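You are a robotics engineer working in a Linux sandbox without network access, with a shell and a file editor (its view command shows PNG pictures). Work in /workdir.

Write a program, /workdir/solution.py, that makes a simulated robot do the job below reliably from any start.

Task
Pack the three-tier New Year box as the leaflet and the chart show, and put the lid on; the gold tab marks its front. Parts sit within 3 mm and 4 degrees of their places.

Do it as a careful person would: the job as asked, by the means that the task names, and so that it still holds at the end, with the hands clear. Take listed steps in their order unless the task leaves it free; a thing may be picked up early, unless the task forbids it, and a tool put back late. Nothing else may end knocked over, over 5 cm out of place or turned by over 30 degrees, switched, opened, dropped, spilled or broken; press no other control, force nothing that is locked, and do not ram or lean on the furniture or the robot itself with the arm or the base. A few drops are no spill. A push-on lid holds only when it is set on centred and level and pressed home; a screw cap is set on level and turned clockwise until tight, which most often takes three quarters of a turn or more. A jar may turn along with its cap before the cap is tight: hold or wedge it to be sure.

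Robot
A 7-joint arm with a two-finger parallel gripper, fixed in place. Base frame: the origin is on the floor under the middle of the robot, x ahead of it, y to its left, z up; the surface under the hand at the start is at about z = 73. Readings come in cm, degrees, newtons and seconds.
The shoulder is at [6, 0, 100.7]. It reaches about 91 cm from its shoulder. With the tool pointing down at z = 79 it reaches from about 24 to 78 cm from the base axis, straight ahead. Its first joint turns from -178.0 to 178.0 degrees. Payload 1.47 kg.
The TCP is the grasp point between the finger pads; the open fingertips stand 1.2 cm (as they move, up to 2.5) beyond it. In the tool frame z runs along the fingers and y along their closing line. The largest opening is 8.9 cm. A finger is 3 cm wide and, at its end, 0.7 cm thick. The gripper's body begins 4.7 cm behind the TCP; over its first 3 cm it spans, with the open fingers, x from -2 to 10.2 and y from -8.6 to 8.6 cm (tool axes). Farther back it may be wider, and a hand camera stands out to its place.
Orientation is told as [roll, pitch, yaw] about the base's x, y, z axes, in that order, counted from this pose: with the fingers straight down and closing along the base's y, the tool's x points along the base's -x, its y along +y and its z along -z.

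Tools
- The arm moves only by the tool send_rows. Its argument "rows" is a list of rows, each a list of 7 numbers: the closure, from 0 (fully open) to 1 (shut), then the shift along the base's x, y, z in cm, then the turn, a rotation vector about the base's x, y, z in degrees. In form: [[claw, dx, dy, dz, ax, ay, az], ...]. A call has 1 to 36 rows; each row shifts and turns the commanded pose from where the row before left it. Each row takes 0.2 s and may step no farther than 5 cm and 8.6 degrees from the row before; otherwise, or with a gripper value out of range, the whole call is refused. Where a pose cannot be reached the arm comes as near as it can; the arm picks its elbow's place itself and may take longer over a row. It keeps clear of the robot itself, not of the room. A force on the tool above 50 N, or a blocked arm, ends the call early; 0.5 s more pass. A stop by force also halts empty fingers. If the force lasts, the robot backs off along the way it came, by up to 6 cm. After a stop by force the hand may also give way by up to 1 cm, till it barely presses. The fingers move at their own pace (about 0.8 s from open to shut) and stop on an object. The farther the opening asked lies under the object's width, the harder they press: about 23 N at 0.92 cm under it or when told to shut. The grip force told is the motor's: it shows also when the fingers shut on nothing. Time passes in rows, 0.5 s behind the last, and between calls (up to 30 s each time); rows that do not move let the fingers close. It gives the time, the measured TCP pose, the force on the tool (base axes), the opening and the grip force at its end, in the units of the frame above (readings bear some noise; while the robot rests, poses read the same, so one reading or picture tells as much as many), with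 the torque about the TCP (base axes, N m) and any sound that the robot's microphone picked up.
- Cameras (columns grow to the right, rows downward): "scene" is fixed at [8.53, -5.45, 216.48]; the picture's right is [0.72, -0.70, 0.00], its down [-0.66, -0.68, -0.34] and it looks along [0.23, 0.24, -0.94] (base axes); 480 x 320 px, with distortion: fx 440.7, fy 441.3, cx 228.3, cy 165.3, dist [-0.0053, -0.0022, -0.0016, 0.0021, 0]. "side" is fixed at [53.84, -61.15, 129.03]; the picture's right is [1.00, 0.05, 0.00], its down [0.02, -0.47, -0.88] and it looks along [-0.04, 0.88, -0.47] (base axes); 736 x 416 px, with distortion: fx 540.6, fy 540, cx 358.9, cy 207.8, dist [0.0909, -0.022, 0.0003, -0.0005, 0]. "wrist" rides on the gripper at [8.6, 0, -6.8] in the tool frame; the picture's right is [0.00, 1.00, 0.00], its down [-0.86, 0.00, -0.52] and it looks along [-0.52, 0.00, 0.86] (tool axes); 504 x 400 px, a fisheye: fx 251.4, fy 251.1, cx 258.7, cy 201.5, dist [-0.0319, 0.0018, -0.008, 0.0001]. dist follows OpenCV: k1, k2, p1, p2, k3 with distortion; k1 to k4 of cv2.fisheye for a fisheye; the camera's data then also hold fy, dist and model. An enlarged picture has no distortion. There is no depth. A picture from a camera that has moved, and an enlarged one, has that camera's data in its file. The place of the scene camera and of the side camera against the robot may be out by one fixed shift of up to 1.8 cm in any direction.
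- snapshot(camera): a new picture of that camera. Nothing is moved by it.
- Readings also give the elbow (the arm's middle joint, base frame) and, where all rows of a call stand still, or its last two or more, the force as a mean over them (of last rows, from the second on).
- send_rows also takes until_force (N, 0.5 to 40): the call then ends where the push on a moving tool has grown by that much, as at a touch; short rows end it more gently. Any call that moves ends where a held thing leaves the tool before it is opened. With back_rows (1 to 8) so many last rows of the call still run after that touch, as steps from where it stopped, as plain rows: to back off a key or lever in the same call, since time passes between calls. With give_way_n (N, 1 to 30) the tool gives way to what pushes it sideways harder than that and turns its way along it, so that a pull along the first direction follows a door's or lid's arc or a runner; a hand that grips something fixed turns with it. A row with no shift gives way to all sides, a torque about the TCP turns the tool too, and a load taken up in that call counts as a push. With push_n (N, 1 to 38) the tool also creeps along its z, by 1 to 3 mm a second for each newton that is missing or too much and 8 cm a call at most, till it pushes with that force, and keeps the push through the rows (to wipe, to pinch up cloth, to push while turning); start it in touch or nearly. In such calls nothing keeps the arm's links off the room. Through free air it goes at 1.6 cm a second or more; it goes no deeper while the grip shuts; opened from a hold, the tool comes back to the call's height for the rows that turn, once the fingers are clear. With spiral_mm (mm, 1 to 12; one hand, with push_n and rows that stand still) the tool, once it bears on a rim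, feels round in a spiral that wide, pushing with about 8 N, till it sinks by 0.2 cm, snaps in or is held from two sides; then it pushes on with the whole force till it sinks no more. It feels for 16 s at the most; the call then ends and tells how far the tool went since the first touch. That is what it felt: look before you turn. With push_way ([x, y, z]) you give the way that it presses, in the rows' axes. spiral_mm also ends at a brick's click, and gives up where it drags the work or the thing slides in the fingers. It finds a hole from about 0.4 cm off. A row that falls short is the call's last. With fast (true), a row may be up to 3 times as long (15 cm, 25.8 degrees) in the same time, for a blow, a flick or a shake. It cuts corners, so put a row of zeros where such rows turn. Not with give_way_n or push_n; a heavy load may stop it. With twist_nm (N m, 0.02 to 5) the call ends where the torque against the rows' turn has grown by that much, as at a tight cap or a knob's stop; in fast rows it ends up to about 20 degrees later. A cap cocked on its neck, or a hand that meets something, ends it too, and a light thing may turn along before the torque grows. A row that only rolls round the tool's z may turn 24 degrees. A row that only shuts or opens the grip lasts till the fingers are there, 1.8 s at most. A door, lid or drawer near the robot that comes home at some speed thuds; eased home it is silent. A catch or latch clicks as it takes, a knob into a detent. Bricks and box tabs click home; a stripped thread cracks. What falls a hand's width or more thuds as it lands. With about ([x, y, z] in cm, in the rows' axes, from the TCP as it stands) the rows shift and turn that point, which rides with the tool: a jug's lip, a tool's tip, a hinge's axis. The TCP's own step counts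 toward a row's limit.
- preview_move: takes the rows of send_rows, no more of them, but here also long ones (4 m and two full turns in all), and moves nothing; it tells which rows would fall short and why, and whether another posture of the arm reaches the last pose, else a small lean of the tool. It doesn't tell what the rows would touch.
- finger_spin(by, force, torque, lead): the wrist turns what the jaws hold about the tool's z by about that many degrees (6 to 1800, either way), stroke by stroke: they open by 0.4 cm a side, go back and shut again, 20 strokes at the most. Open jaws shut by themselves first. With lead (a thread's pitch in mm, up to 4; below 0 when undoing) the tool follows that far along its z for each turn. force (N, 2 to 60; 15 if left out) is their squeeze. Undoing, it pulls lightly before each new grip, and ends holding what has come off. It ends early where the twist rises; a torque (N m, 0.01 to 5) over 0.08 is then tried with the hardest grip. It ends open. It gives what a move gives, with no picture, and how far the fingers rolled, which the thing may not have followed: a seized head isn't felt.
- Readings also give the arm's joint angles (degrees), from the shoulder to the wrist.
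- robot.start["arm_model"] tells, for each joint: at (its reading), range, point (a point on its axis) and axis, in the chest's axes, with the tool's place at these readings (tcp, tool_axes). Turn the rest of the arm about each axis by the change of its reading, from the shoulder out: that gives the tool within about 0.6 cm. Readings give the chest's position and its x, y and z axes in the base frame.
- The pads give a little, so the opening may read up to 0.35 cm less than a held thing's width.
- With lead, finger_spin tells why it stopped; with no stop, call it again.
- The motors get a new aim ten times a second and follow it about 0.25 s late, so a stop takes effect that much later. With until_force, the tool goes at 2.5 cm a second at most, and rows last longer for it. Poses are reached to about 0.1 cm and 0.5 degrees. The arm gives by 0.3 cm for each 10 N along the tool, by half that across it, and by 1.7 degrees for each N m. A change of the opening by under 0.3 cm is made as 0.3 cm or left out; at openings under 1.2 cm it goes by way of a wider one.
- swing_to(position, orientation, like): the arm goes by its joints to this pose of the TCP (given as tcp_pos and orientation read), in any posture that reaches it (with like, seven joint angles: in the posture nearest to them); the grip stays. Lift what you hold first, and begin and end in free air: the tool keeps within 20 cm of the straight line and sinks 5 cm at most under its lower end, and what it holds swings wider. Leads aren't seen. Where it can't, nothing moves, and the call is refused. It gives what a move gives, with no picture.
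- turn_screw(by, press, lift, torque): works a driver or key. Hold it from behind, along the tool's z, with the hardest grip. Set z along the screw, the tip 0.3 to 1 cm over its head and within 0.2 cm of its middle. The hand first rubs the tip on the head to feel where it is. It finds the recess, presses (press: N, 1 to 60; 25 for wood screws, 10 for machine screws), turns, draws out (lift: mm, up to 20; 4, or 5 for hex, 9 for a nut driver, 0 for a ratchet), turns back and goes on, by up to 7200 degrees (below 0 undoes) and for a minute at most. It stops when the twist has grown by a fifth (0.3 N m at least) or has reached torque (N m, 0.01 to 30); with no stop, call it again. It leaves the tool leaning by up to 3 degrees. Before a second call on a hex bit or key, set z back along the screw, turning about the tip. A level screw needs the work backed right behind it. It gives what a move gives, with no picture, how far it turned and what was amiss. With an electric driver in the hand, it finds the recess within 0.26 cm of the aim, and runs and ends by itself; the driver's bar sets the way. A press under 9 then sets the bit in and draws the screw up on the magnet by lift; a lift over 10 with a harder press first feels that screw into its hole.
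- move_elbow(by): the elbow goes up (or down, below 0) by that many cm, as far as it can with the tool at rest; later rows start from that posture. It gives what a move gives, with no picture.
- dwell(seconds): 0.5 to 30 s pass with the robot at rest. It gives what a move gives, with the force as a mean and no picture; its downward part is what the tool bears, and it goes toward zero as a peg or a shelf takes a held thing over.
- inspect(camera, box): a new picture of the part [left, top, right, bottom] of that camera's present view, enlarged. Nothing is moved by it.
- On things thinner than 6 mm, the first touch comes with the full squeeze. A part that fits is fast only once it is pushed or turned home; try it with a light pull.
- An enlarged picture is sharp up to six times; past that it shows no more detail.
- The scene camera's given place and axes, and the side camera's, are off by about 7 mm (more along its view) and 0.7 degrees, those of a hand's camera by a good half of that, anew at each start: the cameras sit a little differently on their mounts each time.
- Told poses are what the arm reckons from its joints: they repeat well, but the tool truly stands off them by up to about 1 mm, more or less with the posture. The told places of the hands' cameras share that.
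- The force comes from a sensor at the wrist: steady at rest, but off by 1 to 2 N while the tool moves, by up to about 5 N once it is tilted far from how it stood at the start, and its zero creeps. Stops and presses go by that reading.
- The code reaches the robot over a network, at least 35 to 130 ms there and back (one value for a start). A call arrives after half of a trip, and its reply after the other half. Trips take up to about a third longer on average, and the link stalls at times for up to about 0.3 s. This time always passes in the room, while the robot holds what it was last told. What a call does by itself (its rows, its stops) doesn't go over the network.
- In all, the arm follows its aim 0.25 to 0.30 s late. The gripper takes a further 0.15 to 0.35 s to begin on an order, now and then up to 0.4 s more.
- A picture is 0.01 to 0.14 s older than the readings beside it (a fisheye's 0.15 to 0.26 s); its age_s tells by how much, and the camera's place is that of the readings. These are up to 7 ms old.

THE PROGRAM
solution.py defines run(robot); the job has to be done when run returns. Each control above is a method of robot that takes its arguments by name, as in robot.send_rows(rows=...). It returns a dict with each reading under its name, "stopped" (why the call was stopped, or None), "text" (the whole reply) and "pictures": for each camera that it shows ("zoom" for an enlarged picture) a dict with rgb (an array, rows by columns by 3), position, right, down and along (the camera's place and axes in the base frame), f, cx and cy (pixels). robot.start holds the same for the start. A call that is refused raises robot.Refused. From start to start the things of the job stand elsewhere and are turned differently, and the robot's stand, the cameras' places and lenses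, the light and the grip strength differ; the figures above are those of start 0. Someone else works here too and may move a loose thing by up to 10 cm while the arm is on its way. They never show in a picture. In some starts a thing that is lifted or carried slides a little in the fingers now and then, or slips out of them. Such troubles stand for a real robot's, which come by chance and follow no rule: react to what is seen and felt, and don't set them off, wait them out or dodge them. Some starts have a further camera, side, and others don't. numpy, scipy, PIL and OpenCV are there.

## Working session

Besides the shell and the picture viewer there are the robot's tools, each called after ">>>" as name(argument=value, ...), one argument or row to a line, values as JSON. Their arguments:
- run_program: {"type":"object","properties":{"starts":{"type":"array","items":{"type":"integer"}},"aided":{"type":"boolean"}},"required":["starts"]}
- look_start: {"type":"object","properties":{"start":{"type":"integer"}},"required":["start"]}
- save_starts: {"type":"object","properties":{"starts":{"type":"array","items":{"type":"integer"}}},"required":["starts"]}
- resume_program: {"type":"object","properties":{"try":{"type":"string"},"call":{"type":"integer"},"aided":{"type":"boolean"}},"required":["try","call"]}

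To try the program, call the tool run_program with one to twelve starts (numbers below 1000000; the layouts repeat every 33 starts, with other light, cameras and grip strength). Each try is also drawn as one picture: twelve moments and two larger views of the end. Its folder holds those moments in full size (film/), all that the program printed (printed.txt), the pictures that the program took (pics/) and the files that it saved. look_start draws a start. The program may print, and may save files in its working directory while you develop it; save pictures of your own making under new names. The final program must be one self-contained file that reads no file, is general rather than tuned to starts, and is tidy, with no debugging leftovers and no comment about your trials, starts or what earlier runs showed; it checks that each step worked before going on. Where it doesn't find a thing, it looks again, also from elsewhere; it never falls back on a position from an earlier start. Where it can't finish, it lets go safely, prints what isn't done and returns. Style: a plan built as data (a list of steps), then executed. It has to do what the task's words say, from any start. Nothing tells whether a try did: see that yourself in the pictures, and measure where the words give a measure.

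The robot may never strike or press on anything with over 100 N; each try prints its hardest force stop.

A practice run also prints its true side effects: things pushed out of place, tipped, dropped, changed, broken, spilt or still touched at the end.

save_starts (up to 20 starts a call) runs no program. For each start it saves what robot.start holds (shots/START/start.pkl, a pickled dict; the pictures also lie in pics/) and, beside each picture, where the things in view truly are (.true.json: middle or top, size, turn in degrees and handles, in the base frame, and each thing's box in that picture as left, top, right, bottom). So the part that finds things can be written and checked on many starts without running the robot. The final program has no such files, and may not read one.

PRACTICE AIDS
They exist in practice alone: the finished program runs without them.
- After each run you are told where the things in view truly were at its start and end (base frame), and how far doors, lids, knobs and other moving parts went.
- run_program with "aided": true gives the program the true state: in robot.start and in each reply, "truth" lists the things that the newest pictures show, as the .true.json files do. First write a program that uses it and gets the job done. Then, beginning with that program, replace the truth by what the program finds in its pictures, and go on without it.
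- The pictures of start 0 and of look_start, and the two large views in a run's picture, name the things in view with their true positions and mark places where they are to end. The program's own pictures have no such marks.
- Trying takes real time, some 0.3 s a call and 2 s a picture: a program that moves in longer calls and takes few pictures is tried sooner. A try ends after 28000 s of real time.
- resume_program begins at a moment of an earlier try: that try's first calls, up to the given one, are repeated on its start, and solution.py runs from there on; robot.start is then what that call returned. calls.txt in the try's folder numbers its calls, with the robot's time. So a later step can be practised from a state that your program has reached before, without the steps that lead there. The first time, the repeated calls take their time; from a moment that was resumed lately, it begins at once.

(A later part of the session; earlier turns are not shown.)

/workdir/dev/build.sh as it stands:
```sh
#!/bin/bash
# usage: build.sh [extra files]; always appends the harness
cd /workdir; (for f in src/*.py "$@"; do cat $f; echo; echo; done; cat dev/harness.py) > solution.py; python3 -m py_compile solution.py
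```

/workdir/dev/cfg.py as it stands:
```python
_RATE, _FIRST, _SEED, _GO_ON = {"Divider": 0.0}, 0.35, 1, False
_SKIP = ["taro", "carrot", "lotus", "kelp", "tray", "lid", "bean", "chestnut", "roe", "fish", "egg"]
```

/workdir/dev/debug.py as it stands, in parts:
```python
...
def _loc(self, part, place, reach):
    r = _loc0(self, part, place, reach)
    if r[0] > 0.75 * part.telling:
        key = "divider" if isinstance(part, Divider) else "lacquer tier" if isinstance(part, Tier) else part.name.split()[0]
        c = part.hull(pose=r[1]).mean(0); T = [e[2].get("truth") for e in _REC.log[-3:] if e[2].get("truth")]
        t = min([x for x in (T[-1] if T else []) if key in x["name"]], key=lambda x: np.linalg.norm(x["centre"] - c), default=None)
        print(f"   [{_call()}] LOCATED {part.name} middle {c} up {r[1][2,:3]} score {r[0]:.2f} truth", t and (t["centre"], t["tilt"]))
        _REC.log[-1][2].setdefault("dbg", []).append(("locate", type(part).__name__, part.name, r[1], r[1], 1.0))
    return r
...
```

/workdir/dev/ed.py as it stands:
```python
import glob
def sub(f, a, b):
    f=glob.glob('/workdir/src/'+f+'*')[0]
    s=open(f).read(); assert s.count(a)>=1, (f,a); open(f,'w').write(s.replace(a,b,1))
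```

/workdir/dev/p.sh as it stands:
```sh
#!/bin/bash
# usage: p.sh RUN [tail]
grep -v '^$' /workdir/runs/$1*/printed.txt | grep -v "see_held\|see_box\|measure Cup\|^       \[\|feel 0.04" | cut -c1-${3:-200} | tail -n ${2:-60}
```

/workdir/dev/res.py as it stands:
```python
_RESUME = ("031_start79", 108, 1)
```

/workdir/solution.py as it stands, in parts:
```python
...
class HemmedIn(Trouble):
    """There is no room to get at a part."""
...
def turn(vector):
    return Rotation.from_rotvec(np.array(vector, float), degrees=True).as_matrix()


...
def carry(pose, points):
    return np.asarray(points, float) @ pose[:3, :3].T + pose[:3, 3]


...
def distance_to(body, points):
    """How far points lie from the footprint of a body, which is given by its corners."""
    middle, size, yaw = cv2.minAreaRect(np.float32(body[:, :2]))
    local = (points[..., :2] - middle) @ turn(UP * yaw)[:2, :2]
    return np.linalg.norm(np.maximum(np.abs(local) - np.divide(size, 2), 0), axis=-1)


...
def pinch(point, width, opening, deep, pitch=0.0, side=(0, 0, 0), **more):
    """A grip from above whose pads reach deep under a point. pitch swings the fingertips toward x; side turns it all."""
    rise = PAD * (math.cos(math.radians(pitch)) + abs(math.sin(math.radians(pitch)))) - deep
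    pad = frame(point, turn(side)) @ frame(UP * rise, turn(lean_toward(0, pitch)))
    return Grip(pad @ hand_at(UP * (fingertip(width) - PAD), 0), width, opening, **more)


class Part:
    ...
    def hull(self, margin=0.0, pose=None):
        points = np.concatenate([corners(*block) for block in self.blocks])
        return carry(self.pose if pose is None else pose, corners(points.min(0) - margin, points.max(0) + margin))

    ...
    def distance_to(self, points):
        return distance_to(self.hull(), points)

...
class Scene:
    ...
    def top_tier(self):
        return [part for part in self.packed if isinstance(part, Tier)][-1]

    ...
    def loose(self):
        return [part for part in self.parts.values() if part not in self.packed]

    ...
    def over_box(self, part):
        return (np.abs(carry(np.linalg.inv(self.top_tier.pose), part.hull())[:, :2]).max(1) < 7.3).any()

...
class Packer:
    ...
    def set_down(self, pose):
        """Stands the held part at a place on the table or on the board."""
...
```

```bash
cd /workdir/dev; cat > /tmp/e.py <<'EOF'
from ed import sub
sub('37_search', '''LOPSIDED = 0.6  # what is taken off where only one side of an outline shows
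''', '''LOPSIDED = 0.6  # what is taken off where only one side of an outline shows
TELLING = 0.24  # the score from which a match counts
''')
sub('70_finder', 'if best > 1.25 * part.telling:', 'if best > 1.25 * TELLING:')
sub('70_finder', 'best = part.telling', 'best = TELLING')
sub('70_finder', '0.75 * part.telling', '0.75 * TELLING')
sub('40_parts', '''    telling = 0.3                       # the score from which a search in any attitude counts
''', '')
sub('40_parts', '''    period, freedom, aslant, rights, telling = 180, (0.2, 0.3, 0.15, 0, 0, 2), 3.0, 3.0, 0.24
    fairly_sure = 0.33
''', '''    period, freedom, aslant, rights, fairly_sure = 180, (0.2, 0.3, 0.15, 0, 0, 2), 3.0, 3.0, 0.33
''')
sub('40_parts', '''        aims = [(-side * share * self.half, side * pitch) for side in (1, -1) for share in (0.25, 0.55) for pitch in (0, 20, 35, 45, 55)]
        grips = [pinch((x, 0, 0), 0.4, opening, 1.8, pitch, cost=3.0 - opening) for x, pitch in aims for opening in (3.0, 1.5)]
        grips += [pinch((x, 0.2, -1.8), 3.6, 5.0, -0.1, pitch, (-90, 0, 0), gropes=True) for x, pitch in aims]
''', '''        aims = [(-side * share * self.half, side * pitch, cost) for side in (1, -1) for pitch in (0, 20, 35, 45, 55)
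                for share, cost in ((0.25, 0.0), (0.55, 0.0), (0.85, 1.0))]
        grips = [pinch((x, 0, 0), 0.4, opening, 1.8, pitch, cost=cost + 3 - opening) for x, pitch, cost in aims for opening in (3.0, 1.5)]
        grips += [pinch((x, 0.2, -1.8), 3.6, 5.0, -0.1, pitch, (-90, 0, 0), cost=cost, gropes=True) for x, pitch, cost in aims]
        grips += [pinch((1.5, 0, 0), 0.4, 1.5, 0.65, cost=4.0)]
''')
sub('50_room', '''    def swap(self, part, twin):
        """Lets two like parts take each other's turn."""
        part.name, twin.name = twin.name, part.name
''', '''    def twins(self, part):
        """The dividers in the rack that may take the turn of a like one, unless that lies in the box."""
        inside = np.abs(carry(np.linalg.inv(self.top_tier.pose), part.hull())[:, :2]).max(1) < 7.3
        like = [other for other in self.loose() if other is not part and type(other) is type(part) and not other.strayed]
        return like if isinstance(part, Divider) and not inside.any() else []

    def swap(self, part, twin):
        """Lets two like parts take each other's turn."""
        part.name, twin.name, part.strayed = twin.name, part.name, True
''')
sub('50_room', '''    def over_box(self, part):
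        return (np.abs(carry(np.linalg.inv(self.top_tier.pose), part.hull())[:, :2]).max(1) < 7.3).any()

''', '')
sub('80_packer', '''            twins = [other for other in self.scene.loose() if type(other) is type(part) and isinstance(part, Divider) and not other.strayed]
            if not twins or self.scene.over_box(part):
                raise
            self.scene.swap(part, twins[-1])
''', '''            if not self.scene.twins(part):
                raise
            self.scene.swap(part, self.scene.twins(part)[-1])
''')
sub('80_packer', '''            self.set_down(place)
        else:
''', '''            self.set_down(place)
        elif scene.twins(part) and scene.parts["rack"].distance_to(part.middle) == 0:
            raise HemmedIn(f"the {part.name} lies between its neighbours")
        else:
''')
EOF
PYTHONPATH=. python3 /tmp/e.py; sed -i 's/part.telling/TELLING/g' debug.py; echo '_RESUME = ("031_start79", 108, 5)' > res.py; cd ..; dev/build.sh dev/debug.py dev/cfg.py dev/inject.py dev/res.py dev/state.py; grep -n telling solution.py
```

```text
(no output)
```

>>> resume_program(
  try="031_start79",
  call=108,
  aided=true,
)

```text
start 79: the program ran to its end; ended at 982 s after 279 calls; force stops 0; side effects: none; picture: runs/033_start79/film.png
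truly, at the start (base frame, cm): footed bottom tier middle [45.0, 39.4, 76.5], turned -42.0 degrees; lacquer tier middle [20.5, 46.3, 75.9], turned -38.0 degrees; lacquer tier middle [35.8, 58.8, 75.9], turned -48.0 degrees; lacquer lid middle [19.8, 74.9, 74.6], turned -37.0 degrees; long divider middle [12.0, 64.0, 75.6], turned -45.0 degrees; long divider middle [9.8, 61.9, 75.6], turned -45.0 degrees; long divider middle [7.7, 59.8, 75.6], turned -45.0 degrees; long divider middle [5.6, 57.7, 75.6], turned -45.0 degrees; long divider middle [3.4, 55.6, 75.6], turned -45.0 degrees; short divider middle [1.1, 53.6, 75.6], turned -45.0 degrees; taro cup middle [63.6, -5.8, 75.5], turned -127.0 degrees; carrot cup middle [70.3, 20.2, 75.8], turned -68.0 degrees; lotus root cup middle [34.0, 27.1, 74.8], turned -104.0 degrees; kelp roll cup middle [78.5, 14.3, 75.8], turned 64.0 degrees; black bean cup middle [80.2, 3.1, 74.8], turned -64.0 degrees; chestnut cup middle [43.2, 14.6, 75.4], turned -50.0 degrees
truly, at the end (base frame, cm): footed bottom tier middle [45.1, 39.4, 76.5], turned -42.0 degrees; lacquer tier middle [20.5, 46.3, 75.9], turned -38.0 degrees; lacquer tier middle [45.4, 39.7, 82.3], turned -42.0 degrees; lacquer lid middle [19.8, 74.9, 74.6], turned -37.0 degrees; long divider middle [45.3, 39.7, 76.9], turned 138.0 degrees; long divider middle [45.5, 39.8, 82.1], turned 138.0 degrees; long divider middle [45.5, 39.7, 82.1], turned -132.0 degrees; long divider middle [5.7, 60.0, 75.0], turned -45.0 degrees; long divider middle [45.3, 39.7, 76.9], turned -132.0 degrees; short divider middle [1.3, 53.7, 75.6], turned -45.0 degrees; taro cup middle [63.6, -5.8, 75.5], turned -127.0 degrees; carrot cup middle [70.3, 20.2, 75.8], turned -68.0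 degrees; lotus root cup middle [34.0, 27.1, 74.8], turned -104.0 degrees; kelp roll cup middle [78.5, 14.3, 75.8], turned 64.0 degrees; black bean cup middle [80.2, 3.1, 74.8], turned -64.0 degrees; chestnut cup middle [43.2, 14.6, 75.4], turned -50.0 degrees
```

```bash
cd /workdir/dev; ./p.sh 033_start79 200 175 | grep -v "see_\|lower f\|feel\|likeliest"
```

```text
   [0] STATE step bottom tier: divider from front to back
   [6] FELL BACK first crossing divider False
   [20] LOCATED first crossing divider middle [ 6.49 58.9  75.08] up [0.01 0.99 0.15] score 0.33 truth ([6.3, 58.9, 75.5], 115)
done: load
   [20] STATE step bottom tier: divider from front to back
   [22] refine CrossDivider first crossing divider: at [ 3.56 55.55 77.53] yaw 134.8 tilt 0.0 d [ 0.   -0.06  0.13] sup 1.00
   [38] refine CrossDivider first crossing divider: at [45.54 39.74 79.09] yaw 48.3 tilt 0.0 d [ 0.21 -0.07  0.39] sup 1.00
first crossing divider: off [ 0.18 -0.07  0.39] turn [0.  0.  0.2] 
done: bottom tier: divider from front to back
   [38] STATE step bottom tier: check
done: bottom tier: check
   [38] STATE step middle tier on
   [41] refine Tier middle tier: at [35.89 58.69 78.83] yaw 42.7 tilt 0.2 d [ 0.04 -0.03  0.11] sup 1.00
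   [53] refine Tier middle tier: at [45.4  39.7  85.23] yaw 48.0 tilt 0.1 d [0.09 0.02 0.03] sup 1.00
middle tier: off [0.09 0.02 0.03] turn [ 0.  -0.1 -0.1] 
done: middle tier on
   [53] STATE step middle tier: divider from left to right
   [55] refine Divider second lower divider: at [ 9.93 61.87 77.53] yaw 134.8 tilt 0.0 d [ 0.04 -0.03  0.13] sup 1.00
   [71] refine Divider second lower divider: at [45.46 39.69 84.02] yaw -42.0 tilt 0.0 d [0.02 0.05 0.12] sup 0.96
second lower divider: off [0.   0.02 0.12] turn [-0. -0.  0.] 
done: middle tier: divider from left to right
   [71] STATE step middle tier: divider from front to back
   [71] DRAG second crossing divider (array([ 5.99, 57.96, 78.03]), array([ 0.34, -0.  , -0.94]), array([-2.12,  2.12,  0.  ])) 9 s
   [76] FELL BACK second crossing divider False
   [90] LOCATED second crossing divider middle [ 6.36 58.97 75.38] up [-0.    0.96  0.29] score 0.33 truth ([6.3, 59.0, 75.5], 114)
   [90] DRAG second crossing divider (array([ 5.64, 58.25, 77.78]), array([ 0.,  0., -1.]), array([-2.12,  2.12,  0.  ])) 9 s
   [95] FELL BACK second crossing divider False
   [109] LOCATED second crossing divider middle [ 5.82 59.52 75.5 ] up [0.   0.94 0.34] score 0.36 truth ([5.7, 59.6, 75.4], 110)
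   [109] DRAG second crossing divider (array([ 5.1 , 58.81, 77.84]), array([ 0.,  0., -1.]), array([-1.23,  0.86,  0.  ])) 5 s
   [114] FELL BACK second crossing divider False
   [128] LOCATED second crossing divider middle [ 8.49 60.6  77.04] up [0.01 0.12 0.99] score 0.37 truth ([8.1, 60.3, 76.0], 21)
   [128] NEXT second crossing divider of 4 ways: width 0.4 open 1.5 pick [ 7.77 61.95 80.67] up [ 0.01 -0.12 -0.99] -> place [57.06 27.06 78.45] up [ 0.  0. -1.] part up [0. 0
   [130] retrace CrossDivider second crossing divider: at [ 8.64 60.79 78.8 ] yaw -45.2 tilt 6.5 d [-0.05  0.03 -0.02] sup 0.68
second crossing divider: the fingers did not get hold of the second crossing divider
   [135] STATE step middle tier: divider from front to back
   [135] FELL BACK second crossing divider False
   [149] LOCATED second crossing divider middle [ 8.46 60.6  76.97] up [ 0.    0.17 -0.99] score 0.37 truth ([8.1, 60.3, 76.0], 21)
   [161] LOCATED second crossing divider middle [ 8.44 60.58 77.1 ] up [-0.01 -0.17  0.98] score 0.37 truth ([8.1, 60.3, 76.0], 21)
   [173] LOCATED second crossing divider middle [ 8.46 60.55 76.96] up [-0.    0.17 -0.99] score 0.35 truth ([8.1, 60.3, 76.0], 21)
   [185] LOCATED second crossing divider middle [ 8.46 60.58 77.13] up [-0.01 -0.17  0.99] score 0.38 truth ([8.1, 60.3, 76.0], 21)
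   [185] NEXT second crossing divider of 16 ways: width 0.4 open 3.0 pick [10.54 59.2  79.97] up [ 0.7  -0.17 -0.69] -> place [54.28 24.28 77.7 ] up [ 0.71 -0.   -0.71] part u
   [187] retrace CrossDivider second crossing divider: at [ 8.7  60.79 78.92] yaw 134.9 tilt 11.7 d [-0.01  0.    0.02] sup 0.78
   [215] FELL BACK second crossing divider False
   [229] LOCATED second crossing divider middle [55.9  26.03 75.99] up [ 0. -0. -1.] score 0.47 truth ([56.0, 26.2, 75.8], 0)
   [229] NEXT second crossing divider of 112 ways: width 0.4 open 3.0 pick [54.28 24.38 78.95] up [ 0.57 -0.   -0.82] -> place [45.47 29.76 89.79] up [-0.82 -0.07 -0.57] part 
   [231] retrace CrossDivider second crossing divider: at [55.96 25.99 74.15] yaw 45.3 tilt 0.0 d [0.01 0.07 0.04] sup 0.99
   [239] NEXT second crossing divider of 166 ways: width 0.4 open 3.0 pick [41.11 33.63 90.01] up [-0.7   0.07 -0.71] -> place [54.28 24.28 77.7 ] up [ 0.71 -0.   -0.71] part 
   [242] retrace CrossDivider second crossing divider: at [41.95 33.   87.56] yaw 47.4 tilt 90.0 d [0.02 0.08 0.04] sup 0.73
   [259] FELL BACK second crossing divider True
   [261] retrace CrossDivider second crossing divider: at [56.17 25.99 77.73] yaw 44.9 tilt 0.0 d [-0.04 -0.04 -0.01] sup 1.00
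   [277] refine CrossDivider second crossing divider: at [45.62 39.74 84.21] yaw 48.0 tilt 0.0 d [ 0.21 -0.05  0.31] sup 1.00
second crossing divider: off [ 0.17 -0.07  0.31] turn [ 0.   0.  -0.1] 
done: middle tier: divider from front to back
real time 851 s, cpu 272 s, 280 calls
```

```bash
cd /workdir; cp -r src src_old8; dev/build.sh dev/debug.py dev/state.py; cat dev/sum.sh
```

```text
#!/bin/bash
# usage: sum.sh RUN : the events of each start
for r in /workdir/runs/$1*; do echo "== $r"; grep -v '^$' $r/printed.txt | grep '^[a-zA-Z]\|MISFIT\|LOCATED\|DRAG\|NUDGE\|stopped\|FELL\|INJECT\|NEXT\|REFUSED' | grep -v '^done\|: off .*\] $\|slipped out\|left the tool' | sed 's/ width / w /; s/ of [0-9]* ways//' | cut -c1-${2:-170}; done
```

>>> run_program(
  starts=[99,100,101,102,103,104,105,106,107,108],
  aided=true,
)

```text
start 99: the program ran to its end; ended at 1141 s after 569 calls; force stops 0; side effects: none; picture: runs/034_start99/film.png
truly, at the start (base frame, cm): footed bottom tier middle [45.3, 32.3, 76.5], turned 129.0 degrees; lacquer tier middle [24.7, 42.2, 75.9], turned -49.0 degrees; lacquer tier middle [41.5, 57.5, 75.9], turned -44.0 degrees; lacquer lid middle [28.1, 74.2, 74.6], turned -29.0 degrees; long divider middle [17.4, 59.7, 75.6], turned -49.0 degrees; long divider middle [15.2, 57.7, 75.6], turned -49.0 degrees; long divider middle [12.9, 55.7, 75.6], turned -49.0 degrees; long divider middle [10.7, 53.7, 75.6], turned -49.0 degrees; long divider middle [8.4, 51.7, 75.6], turned -49.0 degrees; short divider middle [6.0, 49.9, 75.6], turned -49.0 degrees; taro cup middle [82.1, 7.2, 75.8], turned -40.0 degrees; carrot cup middle [74.9, 15.1, 75.8], turned -50.0 degrees; lotus root cup middle [40.8, 11.1, 74.8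], turned 72.0 degrees; kelp roll cup middle [79.7, 0.5, 75.4], turned 147.0 degrees; black bean cup middle [33.3, 22.6, 74.8], turned -164.0 degrees; chestnut cup middle [71.0, 33.3, 74.8], turned 170.0 degrees
truly, at the end (base frame, cm): footed bottom tier middle [45.3, 32.3, 76.5], turned 129.0 degrees; lacquer tier middle [45.0, 32.1, 82.3], turned -52.0 degrees; lacquer tier middle [45.0, 32.1, 87.5], turned -52.0 degrees; lacquer lid middle [45.0, 32.1, 91.4], turned -52.0 degrees; long divider middle [45.0, 32.0, 76.9], turned -52.0 degrees; long divider middle [44.9, 32.1, 87.3], turned -52.0 degrees; long divider middle [45.0, 32.1, 82.1], turned -52.0 degrees; long divider middle [44.9, 32.0, 76.9], turned -141.0 degrees; long divider middle [45.1, 32.1, 82.1], turned -142.0 degrees; short divider middle [47.5, 34.1, 87.3], turned -143.0 degrees; taro cup middle [44.4, 26.8, 76.9], turned -108.0 degrees; carrot cup middle [39.8, 32.7, 76.9], turned 18.0 degrees; lotus root cup middle [50.3, 31.4, 76.9], turned 40.0 degrees; kelp roll cup middle [45.6, 37.3, 76.9], turned -105.0 degrees; black bean cup middle [44.3, 26.7, 82.1], turned 9.0 degrees; chestnut cup middle [39.8, 32.8, 82.1], turned -167.0 degrees

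start 100: the program ran to its end; ended at 1013 s after 498 calls; force stops 0; side effects: none; picture: runs/034_start100/film.png
truly, at the start (base frame, cm): footed bottom tier middle [51.4, 0.7, 76.5], turned -86.0 degrees; lacquer tier middle [41.7, 20.9, 75.9], turned -80.0 degrees; lacquer tier middle [63.7, 23.5, 75.9], turned 167.0 degrees; lacquer lid middle [62.1, 49.1, 74.6], turned 116.0 degrees; long divider middle [48.9, 41.6, 75.6], turned -90.0 degrees; long divider middle [45.9, 41.6, 75.6], turned -90.0 degrees; long divider middle [42.9, 41.6, 75.6], turned -90.0 degrees; long divider middle [39.9, 41.6, 75.6], turned -90.0 degrees; long divider middle [36.9, 41.5, 75.6], turned -90.0 degrees; short divider middle [33.9, 41.7, 75.6], turned -90.0 degrees; taro cup middle [36.4, -36.7, 74.8], turned 2.0 degrees; carrot cup middle [73.3, -23.3, 74.8], turned 3.0 degrees; lotus root cup middle [52.1, -15.6, 75.8], turned 16.0 degrees; kelp roll cup middle [60.4, -43.8, 75.8], turned 40.0 degrees; black bean cup middle [34.1, -17.4, 74.8], turned 35.0 degrees; chestnut cup middle [36.5, -1.6, 74.8], turned 79.0 degrees
truly, at the end (base frame, cm): footed bottom tier middle [51.5, 0.7, 76.5], turned -86.0 degrees; lacquer tier middle [51.8, 0.6, 87.5], turned -86.0 degrees; lacquer tier middle [51.9, 0.7, 82.3], turned -176.0 degrees; lacquer lid middle [51.8, 0.6, 91.4], turned 94.0 degrees; long divider middle [51.8, 0.8, 76.9], turned 94.0 degrees; long divider middle [51.8, 0.6, 87.3], turned 94.0 degrees; long divider middle [51.8, 0.7, 82.1], turned 94.0 degrees; long divider middle [51.9, 0.7, 76.9], turned -176.0 degrees; long divider middle [51.9, 0.6, 82.1], turned -176.0 degrees; short divider middle [48.6, 0.4, 87.3],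 turned 4.0 degrees; taro cup middle [55.4, 4.7, 76.9], turned 96.0 degrees; carrot cup middle [55.9, -2.8, 76.9], turned 22.0 degrees; lotus root cup middle [47.9, 4.3, 76.9], turned 80.0 degrees; kelp roll cup middle [48.5, -3.4, 76.9], turned 44.0 degrees; black bean cup middle [55.3, 4.7, 82.1], turned 114.0 degrees; chestnut cup middle [55.8, -2.9, 82.1], turned 173.0 degrees

start 101: the program ran to its end; ended at 1115 s after 540 calls; force stops 0; side effects: none; picture: runs/034_start101/film.png
truly, at the start (base frame, cm): footed bottom tier middle [44.4, 39.6, 76.5], turned -45.0 degrees; lacquer tier middle [22.1, 44.8, 75.9], turned -45.0 degrees; lacquer tier middle [38.0, 59.9, 75.9], turned -44.0 degrees; lacquer lid middle [22.4, 73.7, 74.6], turned -39.0 degrees; long divider middle [14.2, 62.9, 75.6], turned -48.0 degrees; long divider middle [11.9, 60.9, 75.6], turned -48.0 degrees; long divider middle [9.7, 58.9, 75.6], turned -48.0 degrees; long divider middle [7.4, 56.9, 75.6], turned -48.0 degrees; long divider middle [5.2, 54.9, 75.6], turned -48.0 degrees; short divider middle [2.8, 53.1, 75.6], turned -48.0 degrees; taro cup middle [84.3, 24.0, 74.8], turned -25.0 degrees; carrot cup middle [62.8, 45.4, 74.8], turned 20.0 degrees; lotus root cup middle [69.6, 26.3, 75.8], turned 138.0 degrees; kelp roll cup middle [62.0, 21.3, 75.8], turned -179.0 degrees; black bean cup middle [37.9, 23.8, 74.8], turned -123.0 degrees; chestnut cup middle [45.7, 12.2, 74.8], turned -163.0 degrees
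truly, at the end (base frame, cm): footed bottom tier middle [44.4, 39.7, 76.5], turned -45.0 degrees; lacquer tier middle [44.5, 40.1, 87.5], turned -45.0 degrees; lacquer tier middle [44.6, 40.0, 82.3], turned -45.0 degrees; lacquer lid middle [44.6, 40.1, 91.4], turned -45.0 degrees; long divider middle [44.7, 39.9, 76.9], turned -45.0 degrees; long divider middle [44.6, 40.1, 87.3], turned -45.0 degrees; long divider middle [44.6, 40.0, 82.1], turned -45.0 degrees; long divider middle [44.6, 40.0, 76.9], turned -135.0 degrees; long divider middle [44.6, 40.0, 82.1], turned -135.0 degrees; short divider middle [42.4, 37.8, 87.3], turned 45.0 degrees; taro cup middle [44.6, 45.4, 76.9], turned 65.0 degrees; carrot cup middle [50.2, 40.0, 76.9], turned -12.0 degrees; lotus root cup middle [39.4, 40.0, 76.9], turned -147.0 degrees; kelp roll cup middle [44.9, 34.7, 76.9], turned 166.0 degrees; black bean cup middle [44.6, 45.4, 82.1], turned -48.0 degrees; chestnut cup middle [50.1, 40.1, 82.1], turned -178.0 degrees

start 102: the program ran to its end; ended at 1191 s after 593 calls; force stops 0; side effects: none; picture: runs/034_start102/film.png
truly, at the start (base frame, cm): footed bottom tier middle [56.5, 2.2, 76.5], turned -94.0 degrees; lacquer tier middle [47.3, 21.0, 75.9], turned -90.0 degrees; lacquer tier middle [66.3, 22.1, 75.9], turned -88.0 degrees; lacquer lid middle [67.0, 41.8, 74.6], turned -97.0 degrees; long divider middle [54.4, 37.9, 75.6], turned -94.0 degrees; long divider middle [51.4, 38.1, 75.6], turned -94.0 degrees; long divider middle [48.4, 38.4, 75.6], turned -94.0 degrees; long divider middle [45.4, 38.6, 75.6], turned -94.0 degrees; long divider middle [42.4, 38.8, 75.6], turned -94.0 degrees; short divider middle [39.5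, 39.2, 75.6], turned -94.0 degrees; taro cup middle [57.6, -53.8, 74.8], turned -161.0 degrees; carrot cup middle [40.2, -9.1, 74.8], turned 60.0 degrees; lotus root cup middle [53.9, -33.2, 75.8], turned 126.0 degrees; kelp roll cup middle [68.5, -23.6, 75.8], turned 64.0 degrees; black bean cup middle [57.4, -12.3, 75.8], turned -77.0 degrees; chestnut cup middle [74.3, 10.2, 74.8], turned 92.0 degrees
truly, at the end (base frame, cm): footed bottom tier middle [56.4, 2.5, 76.5], turned -95.0 degrees; lacquer tier middle [56.8, 2.5, 82.3], turned 175.0 degrees; lacquer tier middle [56.8, 2.6, 87.5], turned -95.0 degrees; lacquer lid middle [56.9, 2.6, 91.4], turned -95.0 degrees; long divider middle [56.8, 2.5, 76.9], turned -95.0 degrees; long divider middle [56.8, 2.6, 87.3], turned -95.0 degrees; long divider middle [56.8, 2.6, 82.1], turned -95.0 degrees; long divider middle [56.8, 2.5, 76.9], turned 175.0 degrees; long divider middle [56.8, 2.6, 82.1], turned 175.0 degrees; short divider middle [53.6, 2.9, 87.3], turned -5.0 degrees; taro cup middle [60.9, 6.0, 76.9], turned -76.0 degrees; carrot cup middle [60.3, -1.5, 76.9], turned 116.0 degrees; lotus root cup middle [53.5, 6.5, 76.9], turned -164.0 degrees; kelp roll cup middle [52.8, -0.9, 76.9], turned 119.0 degrees; black bean cup middle [61.0, 6.1, 82.1], turned 68.0 degrees; chestnut cup middle [60.3, -1.4, 82.1], turned 177.0 degrees

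start 103: the program ran to its end; ended at 1116 s after 541 calls; force stops 0; side effects: none; picture: runs/034_start103/film.png
truly, at the start (base frame, cm): footed bottom tier middle [55.0, 5.7, 76.5], turned -88.0 degrees; lacquer tier middle [40.9, 25.7, 75.9], turned -5.0 degrees; lacquer tier middle [62.7, 25.5, 75.9], turned -11.0 degrees; lacquer lid middle [62.9, 48.9, 74.6], turned -84.0 degrees; long divider middle [49.9, 43.4, 75.6], turned -88.0 degrees; long divider middle [46.9, 43.3, 75.6], turned -88.0 degrees; long divider middle [43.9, 43.2, 75.6], turned -88.0 degrees; long divider middle [40.9, 43.1, 75.6], turned -88.0 degrees; long divider middle [37.9, 43.0, 75.6], turned -88.0 degrees; short divider middle [34.9, 43.1, 75.6], turned -88.0 degrees; taro cup middle [63.1, -33.9, 75.8], turned -42.0 degrees; carrot cup middle [38.9, 0.0, 74.8], turned -22.0 degrees; lotus root cup middle [51.2, -16.0, 75.8], turned 82.0 degrees; kelp roll cup middle [35.3, -34.4, 74.8], turned -100.0 degrees; black bean cup middle [51.1, -7.7, 75.8], turned -6.0 degrees; chestnut cup middle [69.7, 4.6, 74.8], turned 109.0 degrees
truly, at the end (base frame, cm): footed bottom tier middle [55.0, 5.7, 76.5], turned -88.0 degrees; lacquer tier middle [55.4, 5.9, 87.5], turned 2.0 degrees; lacquer tier middle [55.4, 5.8, 82.3], turned 2.0 degrees; lacquer lid middle [55.5, 5.9, 91.4], turned -88.0 degrees; long divider middle [55.4, 5.7, 76.9], turned -88.0 degrees; long divider middle [55.4, 5.8, 87.3], turned -88.0 degrees; long divider middle [55.4, 5.8, 82.1], turned -88.0 degrees; long divider middle [55.3, 5.8, 76.9], turned -178.0 degrees; long divider middle [55.5, 5.8, 82.1], turned -178.0 degrees; short divider middle [52.2, 5.7, 87.3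], turned 1.0 degrees; taro cup middle [59.1, 9.7, 76.9], turned 35.0 degrees; carrot cup middle [59.3, 2.1, 76.9], turned 25.0 degrees; lotus root cup middle [51.6, 9.4, 76.9], turned 144.0 degrees; kelp roll cup middle [51.8, 1.9, 76.9], turned -3.0 degrees; black bean cup middle [59.1, 9.7, 82.1], turned 116.0 degrees; chestnut cup middle [59.3, 2.2, 82.1], turned 155.0 degrees

start 104: the program ran to its end; ended at 1026 s after 508 calls; force stops 0; side effects: none; picture: runs/034_start104/film.png
truly, at the start (base frame, cm): footed bottom tier middle [50.9, 1.8, 76.5], turned -84.0 degrees; lacquer tier middle [42.3, 21.0, 75.9], turned -90.0 degrees; lacquer tier middle [60.7, 21.1, 75.9], turned -88.0 degrees; lacquer lid middle [60.4, 39.4, 74.6], turned -90.0 degrees; long divider middle [49.0, 39.6, 75.6], turned -84.0 degrees; long divider middle [46.0, 39.3, 75.6], turned -84.0 degrees; long divider middle [43.0, 39.0, 75.6], turned -84.0 degrees; long divider middle [40.1, 38.6, 75.6], turned -84.0 degrees; long divider middle [37.1, 38.3, 75.6], turned -84.0 degrees; short divider middle [34.1, 38.2, 75.6], turned -84.0 degrees; taro cup middle [57.9, -39.8, 75.8], turned -110.0 degrees; carrot cup middle [64.3, -15.3, 75.8], turned 78.0 degrees; lotus root cup middle [38.3, -43.6, 75.4], turned -41.0 degrees; kelp roll cup middle [70.4, -22.3, 74.8], turned 177.0 degrees; black bean cup middle [56.0, -18.3, 75.8], turned -149.0 degrees; chestnut cup middle [70.3, -1.8, 74.8], turned -176.0 degrees
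truly, at the end (base frame, cm): footed bottom tier middle [50.9, 1.7, 76.5], turned -84.0 degrees; lacquer tier middle [51.3, 1.7, 82.3], turned -84.0 degrees; lacquer tier middle [51.2, 1.6, 87.5], turned -84.0 degrees; lacquer lid middle [51.2, 1.6, 91.4], turned -85.0 degrees; long divider middle [51.3, 1.8, 76.9], turned 96.0 degrees; long divider middle [51.3, 1.6, 87.3], turned 96.0 degrees; long divider middle [51.2, 1.7, 82.1], turned 96.0 degrees; long divider middle [51.3, 1.8, 76.9], turned -174.0 degrees; long divider middle [51.3, 1.7, 82.1], turned -175.0 degrees; short divider middle [48.1, 1.3, 87.3], turned 5.0 degrees; taro cup middle [54.7, 5.9, 76.9], turned -29.0 degrees; carrot cup middle [55.4, -1.7, 76.9], turned 54.0 degrees; lotus root cup middle [47.3, 5.1, 76.9], turned 13.0 degrees; kelp roll cup middle [48.0, -2.4, 76.9], turned -163.0 degrees; black bean cup middle [54.6, 5.8, 82.1], turned -78.0 degrees; chestnut cup middle [55.4, -1.8, 82.1], turned 145.0 degrees

start 105: the program ran to its end; ended at 1086 s after 524 calls; force stops 0; side effects: none; picture: runs/034_start105/film.png
truly, at the start (base frame, cm): footed bottom tier middle [41.1, 34.4, 76.5], turned -144.0 degrees; lacquer tier middle [16.7, 42.8, 75.9], turned -49.0 degrees; lacquer tier middle [31.8, 55.0, 75.9], turned -51.0 degrees; lacquer lid middle [17.6, 69.0, 74.6], turned -51.0 degrees; long divider middle [8.0, 61.5, 75.6], turned -50.0 degrees; long divider middle [5.7, 59.6, 75.6], turned -50.0 degrees; long divider middle [3.4, 57.7, 75.6], turned -50.0 degrees; long divider middle [1.1, 55.7, 75.6], turned -50.0 degrees; long divider middle [-1.1, 53.8, 75.6], turned -50.0 degrees; short divider middle [-3.6, 52.0, 75.6], turned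 -50.0 degrees; taro cup middle [63.5, 5.7, 75.8], turned 21.0 degrees; carrot cup middle [57.8, 40.1, 74.8], turned -177.0 degrees; lotus root cup middle [73.8, 13.2, 75.8], turned -41.0 degrees; kelp roll cup middle [84.1, 7.2, 74.8], turned -58.0 degrees; black bean cup middle [72.2, 31.1, 74.8], turned -142.0 degrees; chestnut cup middle [50.3, 46.3, 74.8], turned -27.0 degrees
truly, at the end (base frame, cm): footed bottom tier middle [43.0, 42.2, 76.5], turned -150.0 degrees; lacquer tier middle [16.7, 42.8, 75.9], turned -49.0 degrees; lacquer tier middle [39.2, 43.9, 82.9], turned -87.0 degrees; lacquer lid middle [17.6, 69.0, 74.6], turned -51.0 degrees; long divider middle [43.1, 41.7, 76.9], turned -150.0 degrees; long divider middle [5.8, 59.6, 75.6], turned -50.0 degrees; long divider middle [39.2, 44.0, 82.7], turned -177.0 degrees; long divider middle [43.2, 41.7, 76.9], turned -60.0 degrees; long divider middle [39.2, 44.0, 82.7], turned -87.0 degrees; short divider middle [-3.5, 52.0, 75.6], turned -50.0 degrees; taro cup middle [48.3, 40.1, 76.9], turned 96.0 degrees; carrot cup middle [41.8, 36.5, 76.9], turned -133.0 degrees; lotus root cup middle [44.6, 46.9, 76.9], turned 18.0 degrees; kelp roll cup middle [38.1, 43.1, 76.9], turned 2.0 degrees; black bean cup middle [44.3, 41.7, 82.7], turned -173.0 degrees; chestnut cup middle [36.4, 40.7, 82.7], turned -33.0 degrees

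start 106: the program ran to its end; ended at 691 s after 299 calls; force stops 0; side effects: feast taro on the floor; picture: runs/034_start106/film.png
truly, at the start (base frame, cm): footed bottom tier middle [37.7, 15.5, 76.5], turned 105.0 degrees; lacquer tier middle [36.2, 37.8, 75.9], turned -91.0 degrees; lacquer tier middle [55.8, 36.0, 75.9], turned -90.0 degrees; lacquer lid middle [58.1, 54.8, 74.6], turned 91.0 degrees; long divider middle [45.8, 55.1, 75.6], turned -91.0 degrees; long divider middle [42.8, 55.2, 75.6], turned -91.0 degrees; long divider middle [39.8, 55.2, 75.6], turned -91.0 degrees; long divider middle [36.8, 55.3, 75.6], turned -91.0 degrees; long divider middle [33.8, 55.4, 75.6], turned -91.0 degrees; short divider middle [30.8, 55.6, 75.6], turned -91.0 degrees; taro cup middle [47.9, -39.5, 74.8], turned 83.0 degrees; carrot cup middle [61.6, -12.5, 75.4], turned -67.0 degrees; lotus root cup middle [46.1, -26.5, 75.8], turned 8.0 degrees; kelp roll cup middle [62.7, 0.9, 74.8], turned 178.0 degrees; black bean cup middle [35.7, -8.0, 75.8], turned -38.0 degrees; chestnut cup middle [57.9, 12.5, 74.8], turned 165.0 degrees
truly, at the end (base frame, cm): footed bottom tier middle [42.5, 14.9, 76.5], turned 105.0 degrees; lacquer tier middle [36.2, 37.8, 75.9], turned -91.0 degrees; lacquer tier middle [55.8, 36.0, 75.9], turned -90.0 degrees; lacquer lid middle [58.1, 54.8, 74.6], turned 91.0 degrees; long divider middle [42.1, 14.8, 76.9], turned -75.0 degrees; long divider middle [42.9, 55.1, 75.6], turned -92.0 degrees; long divider middle [39.9, 55.2, 75.6], turned -92.0 degrees; long divider middle [42.1, 14.8, 76.9], turned -165.0 degrees; long divider middle [33.9, 55.4, 75.6], turned -91.0 degrees; short divider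 middle [30.9, 55.7, 75.6], turned -91.0 degrees; taro cup middle [96.0, -63.7, 2.3], turned 149.0 degrees; carrot cup middle [61.6, -12.5, 75.4], turned -67.0 degrees; lotus root cup middle [46.1, -25.3, 75.8], turned 11.0 degrees; kelp roll cup middle [62.7, 0.9, 74.8], turned 178.0 degrees; black bean cup middle [35.7, -8.0, 75.8], turned -38.0 degrees; chestnut cup middle [57.9, 12.5, 74.8], turned 165.0 degrees

start 107: the program ran to its end; ended at 1074 s after 532 calls; force stops 0; side effects: none; picture: runs/034_start107/film.png
truly, at the start (base frame, cm): footed bottom tier middle [46.4, 32.2, 76.5], turned -49.0 degrees; lacquer tier middle [20.4, 36.9, 75.9], turned -49.0 degrees; lacquer tier middle [34.7, 48.7, 75.9], turned -130.0 degrees; lacquer lid middle [23.4, 67.1, 74.6], turned 37.0 degrees; long divider middle [13.1, 58.9, 75.6], turned -45.0 degrees; long divider middle [11.0, 56.8, 75.6], turned -45.0 degrees; long divider middle [8.8, 54.7, 75.6], turned -45.0 degrees; long divider middle [6.7, 52.6, 75.6], turned -45.0 degrees; long divider middle [4.6, 50.5, 75.6], turned -45.0 degrees; short divider middle [2.3, 48.5, 75.6], turned -45.0 degrees; taro cup middle [89.3, 5.0, 74.8], turned -91.0 degrees; carrot cup middle [72.1, 14.5, 75.8], turned -45.0 degrees; lotus root cup middle [29.8, 26.8, 74.8], turned 133.0 degrees; kelp roll cup middle [51.5, -2.2, 74.8], turned -178.0 degrees; black bean cup middle [51.0, 10.7, 75.8], turned 31.0 degrees; chestnut cup middle [67.4, 5.6, 75.8], turned -107.0 degrees
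truly, at the end (base frame, cm): footed bottom tier middle [46.4, 32.1, 76.5], turned -49.0 degrees; lacquer tier middle [46.8, 32.3, 87.5], turned -49.0 degrees; lacquer tier middle [46.8, 32.4, 82.3], turned -139.0 degrees; lacquer lid middle [46.8, 32.4, 91.4], turned 41.0 degrees; long divider middle [46.7, 32.4, 76.9], turned 131.0 degrees; long divider middle [46.9, 32.3, 87.3], turned 131.0 degrees; long divider middle [46.8, 32.4, 82.1], turned 131.0 degrees; long divider middle [46.7, 32.4, 76.9], turned -139.0 degrees; long divider middle [46.8, 32.4, 82.1], turned -139.0 degrees; short divider middle [44.4, 30.2, 87.3], turned 41.0 degrees; taro cup middle [47.1, 37.7, 76.9], turned -5.0 degrees; carrot cup middle [52.1, 32.0, 76.9], turned -64.0 degrees; lotus root cup middle [41.5, 32.9, 76.9], turned 114.0 degrees; kelp roll cup middle [46.4, 27.1, 76.9], turned 178.0 degrees; black bean cup middle [47.2, 37.7, 82.1], turned 102.0 degrees; chestnut cup middle [52.2, 32.0, 82.1], turned -111.0 degrees

start 108: the program ran to its end; ended at 966 s after 495 calls; force stops 0; side effects: none; picture: runs/034_start108/film.png
truly, at the start (base frame, cm): footed bottom tier middle [49.7, 0.8, 76.5], turned -175.0 degrees; lacquer tier middle [35.9, 22.6, 75.9], turned -92.0 degrees; lacquer tier middle [55.0, 21.2, 75.9], turned -88.0 degrees; lacquer lid middle [57.3, 39.2, 74.6], turned -86.0 degrees; long divider middle [43.8, 41.2, 75.6], turned -86.0 degrees; long divider middle [40.8, 41.0, 75.6], turned -86.0 degrees; long divider middle [37.8, 40.8, 75.6], turned -86.0 degrees; long divider middle [34.8, 40.6, 75.6], turned -86.0 degrees; long divider middle [31.8, 40.3, 75.6], turned -86.0 degrees; short divider middle [28.8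, 40.3, 75.6], turned -86.0 degrees; taro cup middle [29.7, -28.8, 74.8], turned -135.0 degrees; carrot cup middle [64.6, -7.6, 74.8], turned -92.0 degrees; lotus root cup middle [33.8, -2.9, 74.8], turned 34.0 degrees; kelp roll cup middle [58.6, -22.0, 75.8], turned 70.0 degrees; black bean cup middle [30.1, -12.6, 74.8], turned -8.0 degrees; chestnut cup middle [47.1, -32.8, 75.8], turned 33.0 degrees
truly, at the end (base frame, cm): footed bottom tier middle [49.8, 0.7, 76.5], turned -175.0 degrees; lacquer tier middle [49.9, 0.4, 87.5], turned -85.0 degrees; lacquer tier middle [49.9, 0.3, 82.3], turned -85.0 degrees; lacquer lid middle [50.0, 0.4, 91.4], turned -85.0 degrees; long divider middle [49.8, 0.4, 76.9], turned -175.0 degrees; long divider middle [49.9, 0.4, 87.3], turned -175.0 degrees; long divider middle [49.9, 0.3, 82.1], turned -175.0 degrees; long divider middle [49.8, 0.4, 76.9], turned 95.0 degrees; long divider middle [49.9, 0.3, 82.1], turned 95.0 degrees; short divider middle [49.7, 3.5, 87.3], turned -85.0 degrees; taro cup middle [53.8, -3.1, 76.9], turned -130.0 degrees; carrot cup middle [46.5, -3.8, 76.9], turned -162.0 degrees; lotus root cup middle [53.2, 4.4, 76.9], turned 84.0 degrees; kelp roll cup middle [45.8, 3.8, 76.9], turned 150.0 degrees; black bean cup middle [54.0, -3.1, 82.1], turned -19.0 degrees; chestnut cup middle [46.5, -3.8, 82.1], turned 38.0 degrees
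```

```bash
cd /workdir/dev; ./sum.sh 034 150 | cut -c1-150 | head -60; ./p.sh 034_start105 400 170 | grep -n "" | sed -n '/middle tier on/,$p' | head -24
```

```text
== /workdir/runs/034_start100
   [209] NEXT salmon roe: w 4.55 open 7.0 pick [ 71.72 -31.09  76.69] up [ 0.17  0.   -0.98] -> place [ 48.53 -23.88  76.56] up [ 0.17  0.   -0.98] pa
real time 1011 s, cpu 45 s, 499 calls
== /workdir/runs/034_start101
   [118] NEXT taro: w 4.55 open 7.0 pick [83.51 23.74 76.23] up [ 0.5   0.   -0.87] -> place [30.39 28.13 76.33] up [ 0.5   0.   -0.87] part up [0. 0.
   [151] NEXT carrot: w 4.55 open 7.0 pick [62.54 45.14 76.65] up [ 0.17  0.   -0.98] -> place [59.13 28.53 76.56] up [ 0.17  0.   -0.98] part up [0. 
   [234] NEXT green bean: w 4.55 open 7.0 pick [83.98  1.58 76.45] up [ 0.34  0.   -0.94] -> place [58.76 28.75 76.47] up [ 0.34  0.   -0.94] part up 
   [252] NEXT egg roll: w 4.55 open 7.0 pick [50.97 26.47 77.69] up [ 0.  0. -1.] -> place [62.    9.   76.59] up [ 0.  0. -1.] part up [0. 0. 1.]
real time 1102 s, cpu 59 s, 541 calls
== /workdir/runs/034_start102
   [145] NEXT taro: w 4.55 open 7.0 pick [ 57.27 -53.58  76.5 ] up [ 0.17  0.   -0.98] -> place [ 54.28 -24.63  76.56] up [ 0.17  0.   -0.98] part up 
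   [247] NEXT prawn tray: w 4.6 open 7.0 pick [ 43.65 -41.29  76.89] up [-0.06 -0.27 -0.96] -> place [ 57.5  -22.25  76.18] up [ 0.  0. -1.] part up [
   [265] NEXT black bean: w 4.55 open 7.0 pick [ 57.34 -12.31  77.68] up [ 0.  0. -1.] -> place [41.25 -1.25 76.59] up [ 0.  0. -1.] part up [0. 0. 1.
   [283] NEXT green bean: w 4.55 open 7.0 pick [ 77.88 -39.68  76.34] up [ 0.5   0.   -0.87] -> place [ 64.88 -16.86  76.33] up [ 0.5   0.   -0.87] pa
   [301] NEXT egg roll: w 4.55 open 7.0 pick [ 64.33 -41.54  77.58] up [ 0.17  0.   -0.98] -> place [ 48.78 -27.87  76.56] up [ 0.17  0.   -0.98] part
real time 1214 s, cpu 65 s, 594 calls
== /workdir/runs/034_start103
kelp roll: the kelp roll is not where it was
   [217] NEXT black bean: w 4.55 open 7.0 pick [51.1  -7.8  77.69] up [ 0.  0. -1.] -> place [ 49.25 -25.    76.59] up [ 0.  0. -1.] part up [0. 0. 1.
   [235] NEXT chestnut: w 4.55 open 7.0 pick [69.73  4.44 76.7 ] up [ 0.  0. -1.] -> place [ 58.   -26.75  76.59] up [ 0.  0. -1.] part up [0. 0. 1.]
   [253] NEXT fish cake: w 4.55 open 7.0 pick [ 67.34 -11.02  77.1 ] up [-0.32  0.02 -0.95] -> place [ 44.75 -32.25  76.59] up [ 0.  0. -1.] part up [
real time 1089 s, cpu 58 s, 542 calls
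== /workdir/runs/034_start104
   [159] NEXT lotus root: w 4.55 open 7.0 pick [ 38.25 -43.53  77.12] up [ 0.04  0.01 -1.  ] -> place [ 49.68 -27.    76.47] up [-0.34  0.   -0.94] pa
   [223] NEXT salmon roe: w 4.55 open 7.0 pick [ 73.22 -44.91  76.33] up [ 0.5   0.   -0.87] -> place [ 48.63 -26.39  76.33] up [ 0.5   0.   -0.87] pa
real time 1023 s, cpu 47 s, 509 calls
== /workdir/runs/034_start105
   [171] NEXT kelp roll: w 4.55 open 7.0 pick [83.72  7.19 76.57] up [ 0.34  0.   -0.94] -> place [55.01 13.   76.47] up [ 0.34  0.   -0.94] part up [
   [218] NEXT black bean: w 4.55 open 7.0 pick [71.98 30.88 76.48] up [ 0.17  0.   -0.98] -> place [55.25 13.   76.56] up [ 0.17  0.   -0.98] part up 
   [236] NEXT chestnut: w 4.55 open 7.0 pick [50.48 46.32 76.67] up [ 0.  0. -1.] -> place [55.5  23.5  76.59] up [ 0.  0. -1.] part up [0. 0. 1.]
   [253] NEXT fish cake: w 4.55 open 7.0 pick [78.17 23.86 76.56] up [ 0.34  0.   -0.94] -> place [46.82 14.25 76.47] up [ 0.34  0.   -0.94] part up [
   [420] LOCATED salmon roe middle [74.62 -7.87 75.47] up [ 1. -0.  0.] score 0.54 truth None
   [420] NEXT salmon roe: w 4.55 open 7.0 pick [74.65 -8.35 76.82] up [-0.34 -0.   -0.94] -> place [34.82 16.47 76.47] up [ 0.74  0.   -0.67] part up 
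salmon roe: the box is not where it was
salmon roe: the box is not where it was
salmon roe: the box is not where it was
salmon roe: the box is not where it was
Stopped: the box is not where it was. Not done: middle tier: salmon roe; middle tier: check; top tier on; top tier: divider from left to right; top ti
real time 1092 s, cpu 94 s, 525 calls
== /workdir/runs/034_start106
   [211] LOCATED taro middle [ 46.24 -25.26  75.82] up [-0.  0.  1.] score 0.26 truth ([96.0, -63.7, 2.3], 90)
   [223] LOCATED taro middle [ 76.58 -17.47  76.56] up [0. 0. 1.] score 0.25 truth ([96.0, -63.7, 2.3], 90)
   [253] LOCATED taro middle [ 46.24 -25.27  75.79] up [-0.  0.  1.] score 0.26 truth ([96.0, -63.7, 2.3], 90)
   [265] LOCATED taro middle [ 46.23 -25.24  75.83] up [0. 0. 1.] score 0.26 truth ([96.0, -63.7, 2.3], 90)
   [277] LOCATED taro middle [ 38.1  -31.17  75.22] up [ 0.59 -0.    0.81] score 0.24 truth ([96.0, -63.7, 2.3], 90)
   [289] LOCATED taro middle [ 34.66 -29.24  75.1 ] up [0.45 0.   0.89] score 0.26 truth ([96.0, -63.7, 2.3], 90)
   [297] DRAG taro None 0 s
Stopped: there is no room to grip the taro. Not done: bottom tier: taro; bottom tier: carrot; bottom tier: lotus root; bottom tier: kelp roll; bottom 
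real time 854 s, cpu 250 s, 300 calls
== /workdir/runs/034_start107
   [122] NEXT taro: w 4.55 open 7.0 pick [88.37  4.87 76.11] up [ 0.64  0.   -0.77] -> place [62.7  17.54 76.13] up [ 0.64  0.   -0.77] part up [0. 0.
   [226] NEXT salmon roe: w 4.55 open 7.0 pick [83.17 -4.72 76.62] up [ 0.34  0.   -0.94] -> place [59.01 10.25 76.47] up [ 0.34  0.   -0.94] part up 
   [244] NEXT fish cake: w 4.55 open 7.0 pick [76.92 26.67 76.65] up [ 0.17  0.   -0.98] -> place [63.28 17.88 76.56] up [ 0.17  0.   -0.98] part up [
real time 1069 s, cpu 54 s, 533 calls
== /workdir/runs/034_start108
   [209] NEXT prawn tray: w 4.6 open 7.0 pick [ 46.34 -47.44  76.76] up [ 0.   -0.22 -0.97] -> place [ 47.   -23.25  76.18] up [ 0.  0. -1.] part up [
real time 988 s, cpu 42 s, 496 calls
== /workdir/runs/034_start99
   [117] NEXT taro: w 4.55 open 7.0 pick [81.69  6.7  77.35] up [ 0.34  0.   -0.94] -> place [62.76 12.   76.47] up [ 0.34  0.   -0.94] part up [0. 0.
lotus root: the fingers did not get hold of the lotus root
80:   [267] STATE step middle tier on
81:   [270] refine Tier middle tier: at [32.   54.96 78.85] yaw 39.3 tilt 0.4 d [ 0.02 -0.18  0.06] sup 1.00
82:   [271] lower f4.0: 0.03 over; side [-0.02 -0.03] [-0.11  0.1   0.13] F [0.3, -0.3, -0.3] roll 19 
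83:   [277] lower f3.0: 0.43 over; side [-0.03  0.07] [ 0.13 -0.05  0.12] F [0.0, -0.4, -1.9] roll -1 STOP
84:   [278] lower f6.0: 0.83 over; side [ 0.01 -0.05] [ 0.1 -0.  -0.1] F [0.4, -0.6, -2.0] roll -1 STOP
85:   [282] refine Tier middle tier: at [41.5  34.14 85.19] yaw 35.8 tilt 0.9 d [ 0.    0.02 -0.01] sup 1.00
86:middle tier: off [ 0.    0.02 -0.01] turn [ 0.8 -0.5 -0.2] 
87:done: middle tier on
88:   [282] STATE step middle tier: divider from left to right
89:   [284] refine Divider second lower divider: at [ 3.64 57.8  77.54] yaw 130.4 tilt 0.0 d [-0.1  -0.16  0.14] sup 1.00
90:   [285] lower f4.0: -0.10 over; side [ 0.06 -0.03] [-0.2   0.2  -0.25] F [0.3, -0.2, -0.1] roll -39 
91:   [294] lower f3.0: 0.76 over; side [ 0.09 -0.03] [-0.1  -0.09 -0.15] F [-0.1, -0.8, 0.8] roll 8 STOP
92:   [295] lower f6.0: 0.80 over; side [0. 0.] [-0. -0.  0.] F [-0.1, -0.5, 0.6] roll 8 STOP
93:   [300] refine Divider second lower divider: at [41.65 34.35 84.09] yaw 36.2 tilt 0.0 d [0.21 0.04 0.19] sup 0.95
94:second lower divider: off [ 0.2  -0.    0.19] turn [ 0.  -0.   0.1] 
95:done: middle tier: divider from left to right
96:   [300] STATE step middle tier: divider from front to back
97:   [302] refine CrossDivider second crossing divider: at [-0.95 53.92 77.5 ] yaw 130.4 tilt 0.0 d [-0.07 -0.15  0.1 ] sup 1.00
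98:   [303] lower f4.0: -0.03 over; side [-0.01 -0.  ] [ 0.1   0.1  -0.02] F [0.0, -0.3, -0.1] roll -34 
99:   [312] lower f3.0: 3.50 over; side [0.03 0.06] [-0.1   0.4  -0.06] F [0.0, -0.4, -0.2] roll -85 STOP
100:   [313] lower f7.0: 0.65 over; side [0.05 0.01] [-0.1  -0.    0.44] F [-0.1, -0.5, 0.5] roll -85 STOP
101:   [314] lower f6.0: 0.80 over; side [0.02 0.03] [-0.  -0.1 -0. ] F [0.0, -0.5, -0.1] roll -84 STOP
102:   [319] refine CrossDivider second crossing divider: at [41.37 34.21 83.98] yaw 126.0 tilt 0.0 d [0.07 0.09 0.08] sup 1.00
103:second crossing divider: off [0.03 0.06 0.08] turn [-0.   0.   0.1] 
```

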